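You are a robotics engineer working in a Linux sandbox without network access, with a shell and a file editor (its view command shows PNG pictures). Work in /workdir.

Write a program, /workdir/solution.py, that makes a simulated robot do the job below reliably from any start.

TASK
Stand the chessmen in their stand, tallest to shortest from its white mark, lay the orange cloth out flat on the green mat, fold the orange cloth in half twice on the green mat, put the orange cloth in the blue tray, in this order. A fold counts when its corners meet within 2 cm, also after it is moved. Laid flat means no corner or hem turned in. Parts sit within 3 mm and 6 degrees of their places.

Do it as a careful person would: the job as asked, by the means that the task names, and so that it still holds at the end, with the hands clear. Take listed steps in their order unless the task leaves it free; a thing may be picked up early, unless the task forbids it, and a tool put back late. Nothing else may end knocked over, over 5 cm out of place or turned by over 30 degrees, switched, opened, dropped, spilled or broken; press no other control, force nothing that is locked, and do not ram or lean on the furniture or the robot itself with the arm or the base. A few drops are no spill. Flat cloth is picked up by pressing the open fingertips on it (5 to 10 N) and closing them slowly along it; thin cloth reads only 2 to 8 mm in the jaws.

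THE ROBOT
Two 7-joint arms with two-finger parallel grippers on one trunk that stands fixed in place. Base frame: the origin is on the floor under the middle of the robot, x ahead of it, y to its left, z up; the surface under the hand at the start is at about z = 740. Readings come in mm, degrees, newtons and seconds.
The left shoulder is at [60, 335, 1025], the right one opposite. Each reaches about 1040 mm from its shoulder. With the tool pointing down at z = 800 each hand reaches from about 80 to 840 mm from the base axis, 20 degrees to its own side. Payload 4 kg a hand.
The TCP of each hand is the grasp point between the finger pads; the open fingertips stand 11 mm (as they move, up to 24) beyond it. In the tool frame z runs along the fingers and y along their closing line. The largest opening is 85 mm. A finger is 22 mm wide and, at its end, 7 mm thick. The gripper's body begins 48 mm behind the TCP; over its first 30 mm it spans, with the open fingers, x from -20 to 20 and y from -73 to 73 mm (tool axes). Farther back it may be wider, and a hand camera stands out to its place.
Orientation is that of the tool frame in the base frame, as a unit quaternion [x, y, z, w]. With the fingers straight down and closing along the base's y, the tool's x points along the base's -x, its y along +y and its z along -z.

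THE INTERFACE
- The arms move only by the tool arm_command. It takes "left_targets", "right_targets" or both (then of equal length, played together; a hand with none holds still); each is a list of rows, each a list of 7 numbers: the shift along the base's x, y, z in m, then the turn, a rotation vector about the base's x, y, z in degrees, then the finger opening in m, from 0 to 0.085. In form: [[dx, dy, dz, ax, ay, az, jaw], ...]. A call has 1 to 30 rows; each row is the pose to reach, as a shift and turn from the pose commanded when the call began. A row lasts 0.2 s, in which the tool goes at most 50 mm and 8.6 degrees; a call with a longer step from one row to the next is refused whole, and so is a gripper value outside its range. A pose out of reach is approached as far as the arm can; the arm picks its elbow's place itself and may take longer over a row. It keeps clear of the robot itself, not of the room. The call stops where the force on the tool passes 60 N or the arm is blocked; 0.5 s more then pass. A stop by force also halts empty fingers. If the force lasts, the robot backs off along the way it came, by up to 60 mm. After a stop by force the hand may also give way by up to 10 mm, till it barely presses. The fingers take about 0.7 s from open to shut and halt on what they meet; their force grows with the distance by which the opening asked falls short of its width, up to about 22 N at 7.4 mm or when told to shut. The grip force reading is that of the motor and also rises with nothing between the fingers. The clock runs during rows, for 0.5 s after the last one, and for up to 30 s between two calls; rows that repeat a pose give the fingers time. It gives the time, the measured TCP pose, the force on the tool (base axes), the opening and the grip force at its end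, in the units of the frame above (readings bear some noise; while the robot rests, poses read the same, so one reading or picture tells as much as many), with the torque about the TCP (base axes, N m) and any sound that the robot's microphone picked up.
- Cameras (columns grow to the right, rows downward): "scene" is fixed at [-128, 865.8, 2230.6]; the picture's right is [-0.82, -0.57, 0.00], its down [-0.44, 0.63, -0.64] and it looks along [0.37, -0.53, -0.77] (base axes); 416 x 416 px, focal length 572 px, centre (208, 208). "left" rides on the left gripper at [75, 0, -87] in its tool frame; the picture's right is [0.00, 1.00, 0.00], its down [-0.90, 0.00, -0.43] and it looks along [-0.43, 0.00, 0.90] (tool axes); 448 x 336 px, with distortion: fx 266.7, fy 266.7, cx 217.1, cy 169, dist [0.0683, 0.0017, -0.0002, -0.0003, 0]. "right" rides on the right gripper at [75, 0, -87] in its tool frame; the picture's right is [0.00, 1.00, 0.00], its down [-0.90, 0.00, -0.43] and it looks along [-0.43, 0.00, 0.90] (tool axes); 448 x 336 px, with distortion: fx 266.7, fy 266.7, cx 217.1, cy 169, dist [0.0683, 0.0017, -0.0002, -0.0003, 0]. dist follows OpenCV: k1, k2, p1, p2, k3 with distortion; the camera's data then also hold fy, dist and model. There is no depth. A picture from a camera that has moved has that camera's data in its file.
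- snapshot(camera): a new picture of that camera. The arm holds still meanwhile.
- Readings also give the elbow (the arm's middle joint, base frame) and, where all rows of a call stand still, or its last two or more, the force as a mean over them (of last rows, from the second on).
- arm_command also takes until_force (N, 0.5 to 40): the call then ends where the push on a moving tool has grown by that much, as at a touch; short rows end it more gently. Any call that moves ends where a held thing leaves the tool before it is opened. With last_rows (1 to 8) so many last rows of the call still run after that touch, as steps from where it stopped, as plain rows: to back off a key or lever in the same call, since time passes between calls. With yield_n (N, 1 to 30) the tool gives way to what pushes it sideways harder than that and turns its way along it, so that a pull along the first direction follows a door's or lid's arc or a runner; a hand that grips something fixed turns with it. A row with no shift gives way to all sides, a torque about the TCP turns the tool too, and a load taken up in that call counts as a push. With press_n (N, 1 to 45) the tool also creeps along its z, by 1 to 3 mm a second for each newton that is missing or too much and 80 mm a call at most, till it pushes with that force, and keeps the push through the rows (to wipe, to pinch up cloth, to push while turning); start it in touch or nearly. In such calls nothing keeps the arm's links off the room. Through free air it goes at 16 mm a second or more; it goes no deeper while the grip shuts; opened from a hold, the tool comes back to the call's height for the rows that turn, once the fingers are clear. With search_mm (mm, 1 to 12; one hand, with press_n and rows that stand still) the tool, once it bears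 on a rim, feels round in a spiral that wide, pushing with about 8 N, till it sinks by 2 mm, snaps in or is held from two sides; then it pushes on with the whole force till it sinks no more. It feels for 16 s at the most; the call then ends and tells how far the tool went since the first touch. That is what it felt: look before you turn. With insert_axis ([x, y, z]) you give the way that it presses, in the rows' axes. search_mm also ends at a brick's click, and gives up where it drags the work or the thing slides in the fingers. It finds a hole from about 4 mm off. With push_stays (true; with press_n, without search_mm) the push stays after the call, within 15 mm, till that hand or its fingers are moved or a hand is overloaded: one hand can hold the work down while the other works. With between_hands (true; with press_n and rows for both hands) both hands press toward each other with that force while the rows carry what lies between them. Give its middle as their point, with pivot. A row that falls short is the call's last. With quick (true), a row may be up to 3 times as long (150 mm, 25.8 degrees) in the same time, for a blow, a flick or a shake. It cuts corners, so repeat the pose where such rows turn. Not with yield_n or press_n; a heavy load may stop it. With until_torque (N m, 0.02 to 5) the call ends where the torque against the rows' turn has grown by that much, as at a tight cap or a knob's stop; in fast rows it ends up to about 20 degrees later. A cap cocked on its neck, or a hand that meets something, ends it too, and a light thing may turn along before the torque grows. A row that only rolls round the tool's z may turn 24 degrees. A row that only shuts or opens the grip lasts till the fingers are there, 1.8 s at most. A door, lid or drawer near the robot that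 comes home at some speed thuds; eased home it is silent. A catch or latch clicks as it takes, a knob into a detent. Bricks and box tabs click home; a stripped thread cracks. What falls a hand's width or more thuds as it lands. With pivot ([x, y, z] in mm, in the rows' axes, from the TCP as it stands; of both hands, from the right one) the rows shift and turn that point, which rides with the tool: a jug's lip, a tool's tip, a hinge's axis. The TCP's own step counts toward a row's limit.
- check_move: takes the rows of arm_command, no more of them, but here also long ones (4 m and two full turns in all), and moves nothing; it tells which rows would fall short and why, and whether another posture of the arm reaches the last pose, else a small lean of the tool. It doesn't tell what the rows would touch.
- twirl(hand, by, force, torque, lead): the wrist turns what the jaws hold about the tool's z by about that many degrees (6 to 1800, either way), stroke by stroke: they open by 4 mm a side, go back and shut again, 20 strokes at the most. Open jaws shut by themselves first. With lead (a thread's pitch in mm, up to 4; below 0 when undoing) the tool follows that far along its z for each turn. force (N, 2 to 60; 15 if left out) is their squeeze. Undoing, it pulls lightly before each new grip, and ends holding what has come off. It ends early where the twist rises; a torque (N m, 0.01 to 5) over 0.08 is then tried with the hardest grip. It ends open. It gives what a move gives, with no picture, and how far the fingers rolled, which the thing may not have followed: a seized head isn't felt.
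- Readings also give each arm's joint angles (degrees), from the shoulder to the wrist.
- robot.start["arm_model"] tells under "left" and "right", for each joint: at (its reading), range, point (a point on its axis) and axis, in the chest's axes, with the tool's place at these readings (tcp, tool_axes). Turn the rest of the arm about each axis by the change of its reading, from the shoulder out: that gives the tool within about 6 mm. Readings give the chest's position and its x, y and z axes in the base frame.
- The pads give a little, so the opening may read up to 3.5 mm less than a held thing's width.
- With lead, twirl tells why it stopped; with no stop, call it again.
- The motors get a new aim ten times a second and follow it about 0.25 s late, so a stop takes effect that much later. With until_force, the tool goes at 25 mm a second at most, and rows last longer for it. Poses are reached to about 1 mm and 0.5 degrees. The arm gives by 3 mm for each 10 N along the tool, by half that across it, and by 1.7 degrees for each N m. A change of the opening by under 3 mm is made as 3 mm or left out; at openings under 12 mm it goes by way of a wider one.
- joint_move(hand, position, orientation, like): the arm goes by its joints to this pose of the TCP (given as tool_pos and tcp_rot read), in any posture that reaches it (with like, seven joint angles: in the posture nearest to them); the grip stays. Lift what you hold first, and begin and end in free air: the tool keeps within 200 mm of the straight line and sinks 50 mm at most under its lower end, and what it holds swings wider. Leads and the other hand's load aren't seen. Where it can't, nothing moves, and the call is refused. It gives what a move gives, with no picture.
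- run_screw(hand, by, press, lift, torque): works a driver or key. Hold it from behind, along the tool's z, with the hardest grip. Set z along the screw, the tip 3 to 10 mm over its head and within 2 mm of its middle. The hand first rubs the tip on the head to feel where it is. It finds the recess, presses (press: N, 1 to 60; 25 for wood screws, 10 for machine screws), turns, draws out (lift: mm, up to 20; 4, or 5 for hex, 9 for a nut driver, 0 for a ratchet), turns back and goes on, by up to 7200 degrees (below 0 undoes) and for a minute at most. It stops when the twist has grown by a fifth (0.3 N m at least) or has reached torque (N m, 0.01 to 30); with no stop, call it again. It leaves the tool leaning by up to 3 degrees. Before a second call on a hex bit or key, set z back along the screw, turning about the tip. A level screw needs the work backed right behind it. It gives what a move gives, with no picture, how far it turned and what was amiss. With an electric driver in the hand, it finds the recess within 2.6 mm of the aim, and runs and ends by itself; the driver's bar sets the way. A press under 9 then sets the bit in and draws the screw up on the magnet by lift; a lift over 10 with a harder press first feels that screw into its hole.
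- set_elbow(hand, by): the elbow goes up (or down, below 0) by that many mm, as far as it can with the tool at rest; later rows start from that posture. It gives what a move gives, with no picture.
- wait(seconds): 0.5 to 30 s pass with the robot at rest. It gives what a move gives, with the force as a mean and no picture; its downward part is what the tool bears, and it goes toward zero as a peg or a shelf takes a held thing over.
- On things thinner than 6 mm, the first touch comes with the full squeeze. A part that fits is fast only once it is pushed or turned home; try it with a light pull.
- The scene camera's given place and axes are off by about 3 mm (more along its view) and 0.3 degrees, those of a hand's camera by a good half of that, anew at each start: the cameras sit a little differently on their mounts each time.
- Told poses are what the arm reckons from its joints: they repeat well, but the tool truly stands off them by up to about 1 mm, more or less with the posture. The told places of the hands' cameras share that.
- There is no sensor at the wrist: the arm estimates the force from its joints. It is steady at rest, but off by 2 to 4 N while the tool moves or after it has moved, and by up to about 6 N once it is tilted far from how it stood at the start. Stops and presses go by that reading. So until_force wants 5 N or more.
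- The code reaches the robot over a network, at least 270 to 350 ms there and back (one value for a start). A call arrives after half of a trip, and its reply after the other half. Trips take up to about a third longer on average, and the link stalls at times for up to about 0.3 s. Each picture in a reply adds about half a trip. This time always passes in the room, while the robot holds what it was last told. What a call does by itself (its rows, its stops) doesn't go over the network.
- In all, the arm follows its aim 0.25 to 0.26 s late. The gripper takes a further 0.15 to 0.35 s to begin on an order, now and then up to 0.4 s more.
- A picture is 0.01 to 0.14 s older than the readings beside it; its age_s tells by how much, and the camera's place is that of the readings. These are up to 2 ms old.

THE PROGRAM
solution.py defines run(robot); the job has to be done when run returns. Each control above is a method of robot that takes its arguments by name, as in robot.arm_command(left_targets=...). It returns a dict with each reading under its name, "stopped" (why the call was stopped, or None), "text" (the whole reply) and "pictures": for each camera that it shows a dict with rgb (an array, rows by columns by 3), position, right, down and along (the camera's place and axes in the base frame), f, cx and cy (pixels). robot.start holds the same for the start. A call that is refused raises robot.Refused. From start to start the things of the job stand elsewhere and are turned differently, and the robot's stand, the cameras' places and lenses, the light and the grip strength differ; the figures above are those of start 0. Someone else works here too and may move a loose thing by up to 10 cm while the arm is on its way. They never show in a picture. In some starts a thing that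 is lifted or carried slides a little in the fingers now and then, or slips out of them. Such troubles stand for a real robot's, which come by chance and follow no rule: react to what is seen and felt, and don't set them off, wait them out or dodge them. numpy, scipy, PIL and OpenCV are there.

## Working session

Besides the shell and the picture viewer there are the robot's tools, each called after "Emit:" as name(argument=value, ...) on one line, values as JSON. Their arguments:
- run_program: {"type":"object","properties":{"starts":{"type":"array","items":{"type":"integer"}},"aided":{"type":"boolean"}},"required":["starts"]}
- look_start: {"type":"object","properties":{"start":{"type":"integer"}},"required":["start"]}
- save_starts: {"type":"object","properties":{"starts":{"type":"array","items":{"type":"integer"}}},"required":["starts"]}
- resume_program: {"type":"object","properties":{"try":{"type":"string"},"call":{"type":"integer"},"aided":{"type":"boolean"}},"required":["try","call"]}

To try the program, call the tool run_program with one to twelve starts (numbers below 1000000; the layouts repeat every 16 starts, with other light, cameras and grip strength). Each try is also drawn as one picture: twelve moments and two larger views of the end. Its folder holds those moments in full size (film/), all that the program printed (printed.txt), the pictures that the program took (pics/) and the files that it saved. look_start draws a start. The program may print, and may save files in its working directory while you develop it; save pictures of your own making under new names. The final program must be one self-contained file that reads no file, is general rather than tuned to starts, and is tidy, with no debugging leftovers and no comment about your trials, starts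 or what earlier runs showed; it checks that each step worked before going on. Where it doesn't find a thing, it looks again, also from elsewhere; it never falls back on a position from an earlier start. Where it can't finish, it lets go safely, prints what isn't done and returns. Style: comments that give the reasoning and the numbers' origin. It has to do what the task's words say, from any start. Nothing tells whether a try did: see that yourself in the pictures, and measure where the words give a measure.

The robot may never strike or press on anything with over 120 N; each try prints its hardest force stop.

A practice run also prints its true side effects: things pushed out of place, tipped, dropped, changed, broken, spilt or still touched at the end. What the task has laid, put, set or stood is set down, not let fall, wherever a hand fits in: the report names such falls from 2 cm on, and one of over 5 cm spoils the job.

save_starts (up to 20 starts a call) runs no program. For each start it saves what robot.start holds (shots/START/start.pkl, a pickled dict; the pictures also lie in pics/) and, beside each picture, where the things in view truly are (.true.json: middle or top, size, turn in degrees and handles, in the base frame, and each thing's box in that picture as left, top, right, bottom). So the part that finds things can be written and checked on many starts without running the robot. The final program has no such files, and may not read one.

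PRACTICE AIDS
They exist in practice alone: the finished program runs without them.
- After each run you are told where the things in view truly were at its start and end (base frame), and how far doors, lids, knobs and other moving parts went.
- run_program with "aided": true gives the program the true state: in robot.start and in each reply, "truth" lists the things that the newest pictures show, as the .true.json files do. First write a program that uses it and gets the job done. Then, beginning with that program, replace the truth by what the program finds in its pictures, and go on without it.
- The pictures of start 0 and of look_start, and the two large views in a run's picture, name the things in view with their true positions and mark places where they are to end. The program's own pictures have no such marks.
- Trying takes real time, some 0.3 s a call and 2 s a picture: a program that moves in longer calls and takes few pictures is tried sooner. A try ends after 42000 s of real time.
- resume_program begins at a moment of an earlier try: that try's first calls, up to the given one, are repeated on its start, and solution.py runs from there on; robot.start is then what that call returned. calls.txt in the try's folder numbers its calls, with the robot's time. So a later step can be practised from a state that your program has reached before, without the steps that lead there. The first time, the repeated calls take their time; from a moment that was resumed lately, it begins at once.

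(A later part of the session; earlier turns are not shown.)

```bash
cd /workdir; cat dev/parts/10_motion.py dev/parts/20_camera.py
```

```text
import math

import cv2
import numpy as np
from scipy import ndimage, optimize
from scipy.spatial.transform import Rotation

HANDS = ("left", "right")
SIDE = {"left": 1, "right": -1}             # sign of y on a hand's own side
OTHER = {"left": "right", "right": "left"}

# ---- The robot, from its description (mm, degrees, newtons)
SHOULDER = {"left": np.array([60.0, 335.0, 1025.0]), "right": np.array([60.0, -335.0, 1025.0])}
UPPER_ARM, FOREARM, WRIST_TO_TCP = 420.0, 315.0, 310.0      # lengths in the arm model
NEAREST, REACH = 258.0, 726.0               # shoulder to wrist, a little short of the elbow's two ends
CAMERA_AT = np.array([75.0, 0.0, -87.0])    # a hand's camera in its tool frame
CAMERA_AXES = np.array([[0.0, 1.0, 0.0], [-0.903, 0.0, -0.43], [-0.43, 0.0, 0.903]]).T    # its right, down, along
DOWN = np.diag([-1.0, 1.0, -1.0])           # fingers down, camera toward the robot: yaw 0
OPEN = 85.0
TABLE = 740.0
WORK_AREA = ((200.0, -640.0), (960.0, 620.0))               # what the hands reach of the table


class GiveUp(Exception):
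    """A step can't be finished; the text says what isn't done."""


def unit(v):
    v = np.asarray(v, float)
    return v / max(np.linalg.norm(v), 1e-9)


def norm(v):
    return float(np.linalg.norm(v))


def heading(v):
    return math.degrees(math.atan2(v[1], v[0]))


def toward(degrees):
    return np.array([math.cos(math.radians(degrees)), math.sin(math.radians(degrees))])


def across(v):
    """v turned a quarter to the left."""
    return np.array([-v[1], v[0]])


def wrap(degrees, period=360.0):
    return (degrees + period / 2) % period - period / 2


def tip_length(jaw):
    """How far the fingertips stand beyond the TCP: they swing on an arc from 11 mm (open) to 24."""
    return 24.0 - 60.0 + math.sqrt(60.0 ** 2 - (jaw / 2 - 5.0) ** 2)


class Pose:
    """A hand's place, yaw (not wrapped), lean (the way the wrist leans, in degrees) and opening."""

    def __init__(self, p, yaw, lean=(0.0, 0.0), jaw=OPEN):
        self.p, self.yaw = np.array(p, float), float(yaw)
        self.lean, self.jaw = np.array(lean, float), float(jaw)

    def but(self, p=None, yaw=None, lean=None, jaw=None, by=(0.0, 0.0, 0.0)):
        return Pose((self.p if p is None else np.array(p, float)) + by, self.yaw if yaw is None else yaw,
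                    self.lean if lean is None else lean, self.jaw if jaw is None else jaw)

    @property
    def axes(self):
        tip = Rotation.from_rotvec([-self.lean[1], self.lean[0], 0.0], degrees=True)
        return (tip * Rotation.from_euler("z", self.yaw, degrees=True)).as_matrix() @ DOWN

    @property
    def wrist(self):
        return self.p - self.axes[:, 2] * WRIST_TO_TCP

    @property
    def tips(self):
        """The point between the fingertips, at the height of their lowest edge (a finger is 22 mm wide)."""
        axes = self.axes
        drop = 11.0 * abs(axes[2, 0]) + self.jaw / 2 * abs(axes[2, 1])
        return self.p + axes[:, 2] * tip_length(self.jaw) - [0.0, 0.0, drop]

    def with_tips(self, xy, z):
        return self.but(by=np.array([xy[0], xy[1], z]) - self.tips)


def yaw_range(hand, xy):
    """The last joint is at its end when the camera points back along the forearm: keep 12 degrees off that.
    The elbow stands outward, which turns the forearm inward by 10 degrees or more."""
    forearm = heading(np.asarray(xy[:2]) - SHOULDER[hand][:2]) - 10.0 * SIDE[hand]
    return (forearm + 12.0, forearm + 320.0) if hand == "left" else (forearm - 320.0, forearm - 12.0)


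def yaws_closing_along(hand, xy, line):
    """The one or two yaws within the last joint's range at which the fingers close along that line."""
    low, high = yaw_range(hand, xy)
    first = low + (heading(line) - 90.0 - low) % 180.0
    return [yaw for yaw in (first, first + 180.0) if yaw <= high]


def strain(hand, pose):
    """Above 0 where a pose is out of reach (mm), or bends the wrist too far back (5 to the degree)."""
    arm = pose.wrist - SHOULDER[hand]
    length = norm(arm)
    cosine = (length ** 2 + FOREARM ** 2 - UPPER_ARM ** 2) / (2 * length * FOREARM)
    # The forearm lies below the line to the wrist by up to that angle; by half of it with the elbow outward.
    rise = math.asin(arm[2] / length) - 0.5 * math.acos(np.clip(cosine, -1.0, 1.0))
    forearm = np.append(unit(arm[:2]) * math.cos(rise), math.sin(rise))
    bend = math.degrees(math.acos(np.clip(forearm @ pose.axes[:, 2], -1.0, 1.0)))
    return max(length - REACH, NEAREST - length, 5.0 * (bend - 110.0))


def in_reach(hand, pose, level_jaws=False, most=60):
    """The pose, leaned toward the shoulder (or away, if too near) as the reach needs; the fingertips keep their place.
    With level_jaws it leans only about the closing line, so that both fingers still touch a top."""
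    way = unit((SHOULDER[hand] - pose.p)[:2]) * (1.0 if norm(pose.wrist - SHOULDER[hand]) > NEAREST else -1.0)
    if level_jaws:
        side = toward(pose.yaw)
        way = side if side @ way > 0 else -side
    tips, tried = pose.tips, []
    for angle in range(0, most + 1):
        leaned = pose.but(lean=pose.lean + way * angle).with_tips(tips[:2], tips[2])
        if strain(hand, leaned) <= 0:
            return leaned
        tried.append(leaned)
    return min(tried, key=lambda leaned: strain(hand, leaned))


class Arms:
    """Moves the hands along waypoints and keeps the newest readings."""

    def __init__(self, robot):
        self.robot = robot
        self.read = dict(robot.start)
        self.jaw = {hand: OPEN if self.width(hand) > 80 else self.width(hand) for hand in HANDS}

    def note(self, reply):
        self.read.update(reply)
        return reply["stopped"]

    def width(self, hand):
        return self.read[hand + "_width"]

    def force(self, hand):
        return np.array(self.read[hand + "_wrist_force"])

    def pose(self, hand):
        axes = Rotation.from_quat(self.read[hand + "_tcp_rot"]).as_matrix()
        up = -axes[:, 2]
        lean = unit(up[:2]) * math.degrees(math.acos(np.clip(up[2], -1.0, 1.0)))
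        level = Pose((0, 0, 0), 0.0, lean).axes.T @ axes
        yaw = -heading(level[:2, 0])
        # The last joint reads 180 where the camera points back along the forearm: that unwraps the yaw.
        forearm = heading(np.array(self.read[hand + "_tool_pos"]) - self.read[hand + "_elbow"])
        rough = forearm + SIDE[hand] * (180.0 - self.read[hand + "_joint angles"][6])
        return Pose(self.read[hand + "_tool_pos"], rough + wrap(yaw - rough), lean, self.jaw[hand])

    def spaced(self, ways, step, turn):
        """{hand: [poses]} from where the hands are through those waypoints, at most step mm and turn degrees apart."""
        poses = {hand: [self.pose(hand)] for hand in ways}
        for goals in zip(*ways.values()):
            pairs = [(poses[hand][-1], goal) for hand, goal in zip(ways, goals)]
            count = max(math.ceil(max(norm(b.p - a.p) / step, 1e-6,
                                      math.hypot(b.yaw - a.yaw, norm(b.lean - a.lean)) / turn)) for a, b in pairs)
            for hand, (a, b) in zip(ways, pairs):
                poses[hand] += [Pose(a.p + (b.p - a.p) * f, a.yaw + (b.yaw - a.yaw) * f,
                                     a.lean + (b.lean - a.lean) * f, b.jaw) for f in np.arange(1, count + 1) / count]
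        return poses

    def follow(self, ways, step=45.0, rest=0, **options):
        """Plays {hand: [waypoints]} together, and rests for some rows. Gives why it was stopped, or None."""
        poses = self.spaced({hand: way + way[-1:] * rest for hand, way in ways.items()}, step, 7.5)
        # 22 rows turn by less than half a turn, so that a row's rotation vector is never ambiguous.
        for first in range(1, len(next(iter(poses.values()))), 22):
            # A hand that has fallen short in the call before gets extra rows.
            stopped = self.play(self.spaced({hand: way[first:first + 22] for hand, way in poses.items()}, 49.0, 8.0),
                                **options)
            if stopped:
                return stopped
        return None

    def play(self, ways, **options):
        """One call, a row to each pose after the first, which stands for the pose that is commanded now."""
        return self.command({hand: [[*pose.p - way[0].p,
                                     *Rotation.from_matrix(pose.axes @ way[0].axes.T).as_rotvec(degrees=True), pose.jaw]
                                    for pose in way[1:]] for hand, way in ways.items()}, **options)

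    def move(self, hand, *way, **options):
        return self.follow({hand: list(way)}, **options)

    def shift(self, steps, **options):
        """Plain rows {hand: [(dx, dy, dz, opening)]} in mm from the commanded pose, which keeps a push up."""
        return self.command({hand: [[x, y, z, 0.0, 0.0, 0.0, jaw] for x, y, z, jaw in way]
                             for hand, way in steps.items()}, **options)

    def command(self, rows, **options):
        """Sends {hand: rows in mm and degrees}. A refusal counts as a stop."""
        targets = {hand + "_targets": (np.array(way) / (1000, 1000, 1000, 1, 1, 1, 1000)).tolist()
                   for hand, way in rows.items()}
        try:
            reply = self.robot.arm_command(**targets, **options)
        except self.robot.Refused as error:
            LOG("REFUSED", error)
            return str(error)
        self.jaw.update({hand: way[-1][-1] for hand, way in rows.items()})
        return self.note(reply)


# ---- Pictures

class Picture:
    """A hand camera's picture, white balanced, with the geometry that links its pixels to the base frame."""

    def __init__(self, shot, jaw, gains=(1.0, 1.0, 1.0)):
        self.rgb = np.asarray(shot["rgb"], np.float32) * np.float32(gains)
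        self.position = np.array(shot["position"], float)
        self.axes = np.array([shot["right"], shot["down"], shot["along"]], float).T
        self.focus = np.array([shot["f"], shot.get("fy", shot["f"])], float)
        self.centre = np.array([shot["cx"], shot["cy"]], float)
        self.dist = np.array(shot.get("dist", np.zeros(5)), float)
        self.free = self.past_fingers(jaw)
        self.soft = cv2.GaussianBlur(self.rgb, (0, 0), 0.7)        # takes the grain out of colour ratios
        glare = ramp((self.soft / np.float32(gains))[..., :2].min(axis=-1), 228, 245)
        self.brass = np.maximum(brass(self.soft), glare)            # only brass mirrors the lamp so brightly

    def past_fingers(self, jaw):
        """1 where the gripper doesn't hide the view. The outline is the finger's, its links' and the body's."""
        free = np.ones(self.rgb.shape[:2], np.uint8)
        tip, half = tip_length(jaw), jaw / 2
        for side in (-1, 1):
            finger = [(13, half - 2, tip + 3), (13, half + 11, tip + 3), (13, half - 2, tip - 40),
                      (15, half + 24, tip - 36)]
            links = [(15, half - 2, tip - 34), (21, half + 28, tip - 28), (21, 12, -55), (21, 75, -46), (21, 75, -55)]
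            for part in (finger, links):
                points = np.array([(sign * x, side * y, z) for x, y, z in part for sign in (-1, 1)])
                outline = self.project((points - CAMERA_AT) @ CAMERA_AXES)
                cv2.fillConvexPoly(free, cv2.convexHull(np.round(outline).astype(np.int32)), 0)
        free[[0, -1], :], free[:, [0, -1]] = 0, 0
        return free.astype(np.float32)

    def project(self, local):
        depth = np.maximum(local[..., 2], 1e-3)
        x, y = np.clip(local[..., 0] / depth, -2.0, 2.0), np.clip(local[..., 1] / depth, -2.0, 2.0)
        k1, k2, p1, p2, k3 = self.dist
        r2 = np.minimum(x * x + y * y, 1.5)         # the lens model holds only as far as the picture goes
        radial = 1.0 + r2 * (k1 + r2 * (k2 + r2 * k3))
        bent = np.stack([x * radial + 2 * p1 * x * y + p2 * (r2 + 2 * x * x),
                         y * radial + 2 * p2 * x * y + p1 * (r2 + 2 * y * y)], axis=-1)
        return np.where(local[..., 2:] > 1.0, bent * self.focus + self.centre, -1e4)

    def pixels(self, points):
        """Columns and rows of points (..., 3); far off the picture for those behind the camera."""
        return self.project((np.asarray(points, float) - self.position) @ self.axes)

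    def rays(self, pixels):
        lens = np.array([[self.focus[0], 0, self.centre[0]], [0, self.focus[1], self.centre[1]], [0, 0, 1]])
        flat = cv2.undistortPoints(np.asarray(pixels, float).reshape(-1, 1, 2), lens, self.dist).reshape(-1, 2)
        return (np.column_stack([flat, np.ones(len(flat))]) @ self.axes.T).reshape(np.shape(pixels)[:-1] + (3,))

    def sample(self, points, *images):
        """Images of this picture's size, read at points (rows, columns, 3); 0 off the picture."""
        at = self.pixels(points).astype(np.float32)
        return [cv2.remap(np.asarray(image, np.float32), at, None, cv2.INTER_LINEAR) for image in images]


def white_balance(shots):
    """Gains that turn the bare table, the commonest near-grey in wide views, to a grey of 130."""
    colours = np.concatenate([cv2.blur(np.asarray(shot["rgb"], np.float32), (5, 5))[:190:3, ::3].reshape(-1, 3)
                              for shot in shots]) + 1.0
    # The gripper and the floor are dark, and no colour cast is as green as the mat.
    colours = colours[(colours.min(axis=1) > 45) & (colours[:, 1] < 1.14 * colours[:, [0, 2]].max(axis=1))]
    tint = np.log(colours[:, [0, 2]] / colours[:, [1]])
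    counts, reds, blues = np.histogram2d(*tint.T, bins=40, range=[[-0.4, 0.4]] * 2)
    red, blue = np.unravel_index(np.argmax(ndimage.gaussian_filter(counts, 1.0)), counts.shape)
    grey = np.abs(tint - [reds[red] + 0.01, blues[blue] + 0.01]).max(axis=1) < 0.05
    return 130.0 / np.median(colours[grey], axis=0)


def ramp(value, low, high):
    return np.clip((value - low) / (high - low), 0.0, 1.0)


# How much a white balanced colour is that of a thing, from 0 to 1. Each ramp lies midway between the thing's
# own ratio and its neighbours'; the 12 added below keeps the grain of dark places out.

def brass(rgb):
    r, g, b = np.moveaxis(rgb, -1, 0)
    return ramp((np.minimum(r, g) - b) / (np.maximum(r, g) + 12), 0.13, 0.33)


def walnut(rgb):
    r, g, b = np.moveaxis(rgb, -1, 0)
    return ramp((r - g) / (r + 12), 0.04, 0.14) * (1 - ramp(r, 125, 160)) * (1 - ramp((g - b) / (r + 12), 0.22, 0.32))


def green(rgb):
    r, g, b = np.moveaxis(rgb, -1, 0)
    return ramp((g - np.maximum(r, b)) / (g + 12), 0.08, 0.2) * (1 - ramp(r, 90, 110))


def blue(rgb):
    r, g, b = np.moveaxis(rgb, -1, 0)
    return ramp((b - np.maximum(r, g)) / (b + 12), 0.12, 0.26)


def orange(rgb):
    r, g, b = np.moveaxis(rgb, -1, 0)
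    return ramp((r - g) / (r + 12), 0.27, 0.4) * ramp((r - b) / (r + 12), 0.45, 0.6)


class Grid:
    """A map of the table seen from above; its rows go along x and its columns along y."""

    def __init__(self, low, high, step):
        self.low, self.step = np.array(low, float), float(step)
        self.xy = np.moveaxis(np.mgrid[low[0]:high[0]:step, low[1]:high[1]:step], 0, -1).astype(float)

    def at(self, z):
        return np.concatenate([self.xy, np.full(self.xy.shape[:2] + (1,), float(z))], axis=-1)

    def place(self, cells):
        return self.low + np.asarray(cells, float) * self.step

    def mean(self, pictures, colour, z):
        """That colour's share at the height z, over the pictures that see each place."""
        total, seen = 0.0, 1e-3
        for picture in pictures:
            share, free = picture.sample(self.at(z), colour(picture.soft), picture.free)
            total, seen = total + share * free, seen + free
        return np.float32(total / seen)


def climb(score, start, steps, halvings=3):
    """The values near start with the best score, and that score: steps along each, halved when none helps."""
    best, steps = np.array(start, float), np.array(steps, float)
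    top = score(best)
    for _ in range(halvings + 1):
        for _ in range(12):
            tried = [best + sign * step for step in np.diag(steps) for sign in (-1, 1)]
            scores = [score(values) for values in tried]
            if max(scores) <= top:
                break
            best, top = tried[int(np.argmax(scores))], max(scores)
        steps /= 2
    return best, top


class Frame:
    """A middle and a turn on the table."""

    def __init__(self, middle, turn):
        self.middle, self.turn = np.array(middle, float), float(turn)

    def out(self, local):
        """From the frame's axes to the base frame; a height stays as it is."""
        local, u = np.asarray(local, float), toward(self.turn)
        xy = self.middle + local[..., :1] * u + local[..., 1:2] * across(u)
        return np.concatenate([xy, local[..., 2:]], axis=-1)

    def within(self, xy):
        u = toward(self.turn)
        return (np.asarray(xy, float)[..., :2] - self.middle) @ np.array([u, across(u)]).T


def find_rectangle(share, grid, size, turns):
    """Where a map best shows a rectangle of that size with nothing alike around it, and how well (up to 1)."""
    half = math.ceil((norm(size) / 2 + 30) / grid.step)
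    offsets = np.moveaxis(np.mgrid[-half:half + 1, -half:half + 1], 0, -1) * grid.step
    best = (None, -1.0)
    for turn in turns:
        beyond = (np.abs(Frame((0, 0), turn).within(offsets)) - np.array(size) / 2).max(axis=-1)
        inner, outer = 1 - ramp(beyond, -4, 1), ramp(beyond, -1, 4) * (beyond < 16)
        match = cv2.filter2D(share, -1, np.float32(inner / inner.sum() - outer / outer.sum()),
                             borderType=cv2.BORDER_CONSTANT)
        cell = np.unravel_index(np.argmax(match), match.shape)
        if match[cell] > best[1]:
            best = (Frame(grid.place(cell), turn), float(match[cell]))
    return best
```

```bash
cd /workdir; cat dev/parts/25_room.py dev/parts/60_cloth_sight.py
```

```text
# ---- What else is on the table

MAT_SIZE, MAT_TOP = 356.0, TABLE + 4.0
LEAFLET_WIDTH, LEAFLET_HEIGHT, LEAFLET_SLOPE = 420.0, 265.0, 70.0


def paper(rgb):
    r, g, b = np.moveaxis(rgb, -1, 0)
    return ramp((r - b) / (r + 12), 0.025, 0.055) * ramp(b, 100, 120)       # cream: warmer than the table


def find_flat(pictures, colour, z, size):
    """The frame of a square thing of that colour and size, its first axis within 45 degrees of x; or None."""
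    grid = Grid(*WORK_AREA, 6.0)
    rough, match = find_rectangle(grid.mean(pictures, colour, z), grid, (size, size), np.arange(-45.0, 45.0, 3.0))
    if match < 0.45:
        return None
    ways = np.repeat([toward(angle) for angle in (0, 90, 180, 270)], 20, axis=0)
    edges = ways * size / 2 + ways[:, ::-1] * np.tile(np.linspace(-0.42, 0.42, 20), 4)[:, None] * size
    sides = np.array([np.column_stack([edges + ways * gap, np.full(len(edges), z)]) for gap in (-3.0, 3.0)])
    shares = [colour(picture.soft) for picture in pictures]

    def contrast(values):
        read = [p.sample(Frame(values[:2], values[2]).out(sides), share, p.free) for p, share in zip(pictures, shares)]
        return sum(((share[0] - share[1]) * free.min(axis=0)).sum() for share, free in read)

    found, _ = climb(contrast, (*rough.middle, rough.turn), (4.0, 4.0, 1.6))
    return Frame(found[:2], found[2])


def largest(mask):
    labels, count = ndimage.label(mask)
    return labels == 1 + np.argmax(np.bincount(labels.ravel(), minlength=2)[1:])


def find_leaflet(pictures):
    """The middle of the leaflet's foot, with the first axis pointing away from the robot; or None.
    The foot is a line as long as the leaflet is wide, with paper behind it and none in front."""
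    grid = Grid(*WORK_AREA, 4.0)
    sheet, best = grid.mean(pictures, paper, TABLE), (None, 0.15)
    offsets = np.moveaxis(np.mgrid[-56:57, -56:57], 0, -1) * grid.step
    for turn in range(-30, 31, 2):
        ahead, along = np.moveaxis(Frame((0, 0), turn).within(offsets), -1, 0)
        behind, before = [(np.abs(ahead - middle) <= half) & (np.abs(along) < LEAFLET_WIDTH / 2)
                          for middle, half in ((10, 5), (-22, 25))]
        match = cv2.filter2D(sheet, -1, np.float32(behind / behind.sum() - before / before.sum()),
                             borderType=cv2.BORDER_CONSTANT)
        cell = np.unravel_index(np.argmax(match), match.shape)
        if match[cell] > best[1]:
            best = (Frame(grid.place(cell), turn), match[cell])
    return best[0]


def leaflet_points(leaflet):
    if leaflet is None:
        return np.zeros((0, 3))
    rise, along = np.meshgrid(np.arange(0.0, LEAFLET_HEIGHT + 1, 13.0), np.linspace(-0.52, 0.52, 30) * LEAFLET_WIDTH)
    return leaflet.out(np.stack([rise / math.tan(math.radians(LEAFLET_SLOPE)), along, TABLE + rise], -1).reshape(-1, 3))


def clearance(pose, points):
    """The least gap between the hand and those points; below 0 where it would meet them."""
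    if not len(points):
        return math.inf
    x, y, z = ((points - pose.p) @ pose.axes).T
    back, half = tip_length(pose.jaw) - z, pose.jaw / 2
    # Half widths of the fingers, their links, the gripper's body and the wrist, going back from the fingertips.
    steps = (0.0, 25.0, 45.0, 60.0, 100.0, 130.0)
    gripper = np.array([np.abs(x) - np.interp(back, steps, (11, 11, 20, 20, 38, 50)),
                        np.abs(y) - np.interp(back, steps, (half + 8, half + 14, half + 32, half + 45, 73, 50)), -back])
    camera = np.array([np.abs(x - 60.0) - 40.0, np.abs(y) - 35.0, np.abs(z + 100.0) - 30.0])
    return min(float((np.linalg.norm(np.maximum(box, 0.0), axis=0) + np.minimum(box.max(axis=0), 0.0)).min())
               for box in (gripper, camera))


# ---- Seeing the cloth

CLOTH_SIDE = 295.0
HEM = 6.0                                   # from an edge to the middle of the dark stripe along it
SURE = 0.6                                  # a corner's least score: creases that cross reach about half


class Corner:
    """A corner's tip, the ways of its two hems, how surely it is a corner, and whether nothing lies under it."""

    def __init__(self, tip, hems, score, free):
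        self.tip, self.hems, self.score, self.free = tip, hems, score, free
        self.inward = unit(hems[0] + hems[1])

    def inside(self, depth):
        return self.tip + self.inward * depth


class ClothMap:
    """The cloth and its hem stripe from above, in cells of 1 mm, each from the picture that sees it best."""

    def __init__(self, pictures, low, high, z=MAT_TOP + 2.0):
        self.grid = Grid(low, high, 1.0)
        points = self.grid.at(z)
        layers = [picture.sample(points, picture.rgb, picture.free) for picture in pictures]
        merits = np.array([(free > 0.99) / np.linalg.norm(points - picture.position, axis=-1)
                           for picture, (_, free) in zip(pictures, layers)])
        self.seen = merits.max(axis=0) > 0
        rgb = np.take_along_axis(np.array([rgb for rgb, _ in layers]), merits.argmax(axis=0)[None, ..., None], 0)[0]
        rgb = cv2.GaussianBlur(rgb * self.seen[..., None], (0, 0), 0.9)
        self.rgb = rgb
        self.cloth = ndimage.binary_opening((orange(rgb) > 0.5) & self.seen, iterations=2)
        self.cloth &= largest(ndimage.binary_dilation(self.cloth, iterations=6))
        self.stripe = self.find_stripe(rgb)
        # The way the stripe runs, as a complex number of twice its angle, so that forward and back agree.
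        slope = ndimage.gaussian_filter(self.stripe, 1.0, (1, 0)) + 1j * ndimage.gaussian_filter(self.stripe, 1.0, (0, 1))
        self.course = -ndimage.gaussian_filter(slope ** 2, 1.8) / (ndimage.gaussian_filter(abs(slope) ** 2, 1.8) + 1e-4)

    def find_stripe(self, rgb):
        """The stripe is a thin dip in green, of which cloth, mat and table have about as much. So is a crease, but
        that lies in a broad red glow, and is hardly redder than its sides. How much redder the stripe looks goes
        with the camera's sharpness."""
        disc = cv2.getStructuringElement(cv2.MORPH_ELLIPSE, (9, 9))
        red, green_part = np.log(rgb[..., 0] + 10.0), np.log(rgb[..., 1] + 10.0)
        dip = cv2.morphologyEx(green_part, cv2.MORPH_BLACKHAT, disc)
        hue = cv2.morphologyEx(green_part - red, cv2.MORPH_CLOSE, disc)
        glow, redder = np.median(hue[self.cloth]) - hue if self.cloth.any() else hue, hue - (green_part - red)
        lines = ramp(dip, 0.06, 0.2) * (1.0 - ramp(glow, 0.05, 0.14)) * ndimage.binary_erosion(self.cloth)
        usual = np.percentile(redder[lines > 0.8], 70) if (lines > 0.8).any() else 0.0
        return lines * ramp(redder / max(usual, 0.09), 0.25, 0.55)

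    def read(self, image, xy):
        """That map's values at those places; 0 off the map."""
        cells = np.round(np.moveaxis(np.asarray(xy) - self.grid.low, -1, 0))
        return ndimage.map_coordinates(np.float32(image), cells.reshape(2, -1), order=0).reshape(cells.shape[1:])

    @property
    def points(self):
        return self.grid.xy[self.cloth]

    @property
    def openness(self):
        return self.cloth.sum() / CLOTH_SIDE ** 2

    @property
    def cut_off(self):
        return (self.cloth & ~ndimage.binary_erosion(self.seen, iterations=4)).any()

    def along_stripe(self, xy, ways):
        """How much the stripe shows at those places, or 1 mm beside them, and runs those ways."""
        doubled = (ways[..., 0] + 1j * ways[..., 1]) ** 2
        agreement = self.read(self.course.real, xy) * doubled.real + self.read(self.course.imag, xy) * doubled.imag
        return self.read(cv2.dilate(np.float32(self.stripe), np.ones((3, 3))), xy) * ramp(agreement, 0.3, 0.7)

    def corners(self):
        """Places from which the stripe runs on in two ways about square to each other, and in no other."""
        places = self.grid.xy[ndimage.binary_dilation(self.stripe > 0.4)]
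        if not len(places):
            return []
        ways = np.array([toward(angle) for angle in range(0, 360, 10)])[:, None]
        rays = self.along_stripe(places[:, None, None] + ways * np.arange(5.0, 26.0, 2.0)[:, None], ways)
        arms = np.minimum(rays[..., :5].mean(axis=-1), rays[..., 5:].mean(axis=-1))
        behind = np.roll(rays[..., 1:5].mean(axis=-1), 18, axis=1)
        scores = np.array([(np.minimum(arms, np.roll(arms, -steps, 1)) - np.maximum(behind, np.roll(behind, -steps, 1)))
                           * (1.0 - 0.03 * (steps - 8.5) ** 2) for steps in range(6, 12)]).transpose(1, 0, 2)
        best, found = scores.max(axis=(1, 2)), []
        while best.max() > 0.3:
            # The scores have a flat top: take its middle.
            near = np.linalg.norm(places - places[np.argmax(best)], axis=1) < 10.0
            index, steps, first = np.nonzero(scores[near] > 0.93 * best.max())
            vertex = places[near][index].mean(axis=0)
            hems = [unit(ways[turn % 36, 0].sum(axis=0)) for turn in (first, first + steps + 6)]
            outer = [not self.read(self.cloth, vertex + np.outer((6, 12, 18), hem) + side * across(hem) * 12.0).any()
                     for hem, side in zip(hems, (-1, 1))]
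            # A hem that is folded over bends like a corner, but has its flap on one outer side.
            tip = vertex - unit(hems[0] + hems[1]) * HEM * math.sqrt(2)
            found.append(Corner(tip, hems, best.max() * (0.75, 0.5, 1.0)[sum(outer)], all(outer)))
            best[near] = 0.0
        return sorted(found, key=lambda corner: -corner.score)

    def outermost(self, inward):
        """The tip that sticks out most against that way; the map rounds it off by 2 mm."""
        depths = self.points @ inward
        return self.points[depths < depths.min() + 1.5].mean(axis=0) - inward * 2.0

    def top_corner(self, corner, within):
        """The top one's tip, of the corners that lie on each other about there.
        The stripes of lower layers can only show outside the top one's, so its stripes meet farthest in."""
        places = self.grid.xy[ndimage.binary_dilation(self.stripe > 0.4)]
        places = places[np.linalg.norm(places - corner.inside(15.0), axis=1) < within]
        ways = np.array([[[toward(heading(hem) + turn)] for turn in range(-30, 31, 6)] for hem in corner.hems])
        rays = self.along_stripe(places[:, None, None, None] + ways * np.arange(5.0, 30.0, 2.0)[:, None], ways)
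        arms = np.minimum(rays[..., :6].mean(axis=-1), rays[..., 6:].mean(axis=-1)).max(axis=-1)
        met = places[arms.min(axis=-1) > SURE]
        if not len(met):
            raise LookAgain("the top layer's corner doesn't show")
        vertex = met[np.linalg.norm(met - met[np.argmax(met @ corner.inward)], axis=1) < 7.0].mean(axis=0)
        return vertex - corner.inward * HEM * math.sqrt(2)


class Outline:
    """The cloth's rim, a point to each mm with the cloth on its left, and where it is a hem rather than a fold."""
    HOLD = 22.0                             # from a corner to where a hem is held: a finger's width

    def __init__(self, cloth):
        self.cloth = cloth
        rims, _ = cv2.findContours(np.uint8(cloth.cloth), cv2.RETR_EXTERNAL, cv2.CHAIN_APPROX_NONE)
        rim = ndimage.gaussian_filter1d(cloth.grid.place(max(rims, key=len)[:, 0, ::-1]), 2.0, axis=0, mode="wrap")
        run = np.cumsum(np.linalg.norm(rim - np.roll(rim, 1, axis=0), axis=1))
        self.points = np.column_stack([np.interp(np.arange(run[-1]), run, part, period=run[-1]) for part in rim.T])
        ways = ndimage.gaussian_filter1d(self.points, 5.0, axis=0, order=1, mode="wrap")
        self.ways = ways / (np.linalg.norm(ways, axis=1, keepdims=True) + 1e-9)
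        self.inward = self.ways[:, ::-1] * (-1.0, 1.0)
        self.corners = sorted((corner for corner in cloth.corners() if corner.free and corner.score > SURE),
                              key=lambda corner: heading(corner.tip - self.points.mean(axis=0)) % 360.0)
        self.to_corner = np.min([np.full(len(ways), np.inf)] + [np.linalg.norm(self.points - corner.tip, axis=1)
                                                                for corner in self.corners], axis=0)
        inside = self.points[:, None] + self.inward[:, None] * np.arange(2.0, 2 * HEM)[:, None]
        striped = cloth.along_stripe(inside, self.ways[:, None]).max(axis=1) > 0.3
        self.hem = ndimage.median_filter(striped | (self.to_corner < 16.0), 15, mode="wrap")

    @property
    def tips(self):
        return np.array([corner.tip for corner in self.corners])

    @property
    def sides(self):
        return np.linalg.norm(np.roll(self.tips, -1, axis=0) - self.tips, axis=1)

    def foothold(self, xy, margin):
        """The place nearest to xy that lies on the cloth, that far from its rim, or as far as it gets."""
        depth = ndimage.distance_transform_edt(self.cloth.cloth)
        inner = self.cloth.grid.xy[depth >= min(margin, depth.max())]
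        return inner[np.argmin(np.linalg.norm(inner - xy, axis=1))]

    def stretches(self, shortest):
        """(first point, last point, merit) for two hands to hold one hem by, the best one of each hem."""
        straight = (np.roll(self.ways, 5, axis=0) * np.roll(self.ways, -5, axis=0)).sum(axis=1) > 0.8
        holds = np.flatnonzero(ndimage.minimum_filter1d(self.hem & straight, 27, mode="wrap"))[::2]
        if not len(holds):
            return []
        # A stripe where the inner finger will stand is that of a second layer, which would be pinched along.
        under_finger = [self.points[holds] + self.inward[holds] * depth + self.ways[holds] * beside
                        for depth in range(16, 48, 2) for beside in (-6, 0, 6)]
        worth = (25.0 * (self.to_corner[holds] < self.HOLD + 10.0)
                 - 40.0 * ramp(self.cloth.read(self.cloth.stripe, under_finger).sum(axis=0), 1.5, 4.0))
        chords = self.points[holds][None] - self.points[holds][:, None]
        spans, runs = np.linalg.norm(chords, axis=-1) + 1e-6, (holds[None] - holds[:, None]) % len(self.hem)
        along = np.minimum((chords * self.ways[holds][None]).sum(axis=-1),
                           (chords * self.ways[holds][:, None]).sum(axis=-1)) / spans
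        gaps = np.cumsum(np.tile(~self.hem, 2))
        merits = spans + worth[None] + worth[:, None] - 0.8 * (gaps[holds[:, None] + runs] - gaps[holds[:, None]])
        merits[(spans < shortest) | (spans > CLOTH_SIDE - 25.0) | (runs > 1.15 * spans) | (along < 0.8)] = -np.inf
        found = []
        while merits.max() > 0:
            first, last = np.unravel_index(np.argmax(merits), merits.shape)
            found.append((holds[first], holds[last], merits[first, last]))
            merits[chords @ unit(chords[first, last]) > 0.7 * spans] = -np.inf
        return found


class Folded:
    """A folded cloth from above. Its frame is that of the rectangle round it, the first axis nearest to turn."""

    def __init__(self, cloth, turn):
        middle, _, angle = cv2.minAreaRect(np.float32(cloth.points))
        self.cloth, self.frame = cloth, Frame(middle, turn + wrap(angle - turn, 90.0))
        self.size = np.ptp(self.frame.within(cloth.points), axis=0)

    def corner(self, x, y):
        """The outline's corner that way (each 1 or -1)."""
        hems = [-x * toward(self.frame.turn), -y * across(toward(self.frame.turn))]
        return Corner(self.cloth.outermost(unit(sum(hems))), hems, 1.0, True)

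    def gap(self, x, y):
        """How far the top layer's corner that way lies from the outermost of the corners under it."""
        corner = self.corner(x, y)
        return norm(self.cloth.top_corner(corner, 40.0) - corner.tip)

    def lies_on(self, colour):
        """Whether that colour shows all round it."""
        away = ndimage.distance_transform_edt(~self.cloth.cloth)
        LOG("lies on", (colour(self.cloth.rgb[(away > 4.0) & (away < 7.0)]) > 0.3).mean())
        return (colour(self.cloth.rgb[(away > 4.0) & (away < 7.0)]) > 0.3).mean() > 0.85

    def is_plain(self, size):
        """Whether it is a full rectangle of about that size (the creases bulge by 6 mm), with no hem lying across it."""
        cloth, depth = self.cloth, ndimage.distance_transform_edt(self.cloth.cloth)
        course = cloth.course * np.exp(-2j * math.radians(self.frame.turn))
        astray = (cloth.stripe > 0.5) & ((depth > 40.0) | (depth > 14.0) & (abs(course.imag) > 0.85 * abs(course.real)))
        LOG("plain", self.size, cloth.cloth.sum() / self.size.prod(), astray.sum())
        return abs(self.size - 6.0 - size).max() < 20.0 and cloth.cloth.sum() > 0.88 * self.size.prod() and astray.sum() < 90
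```

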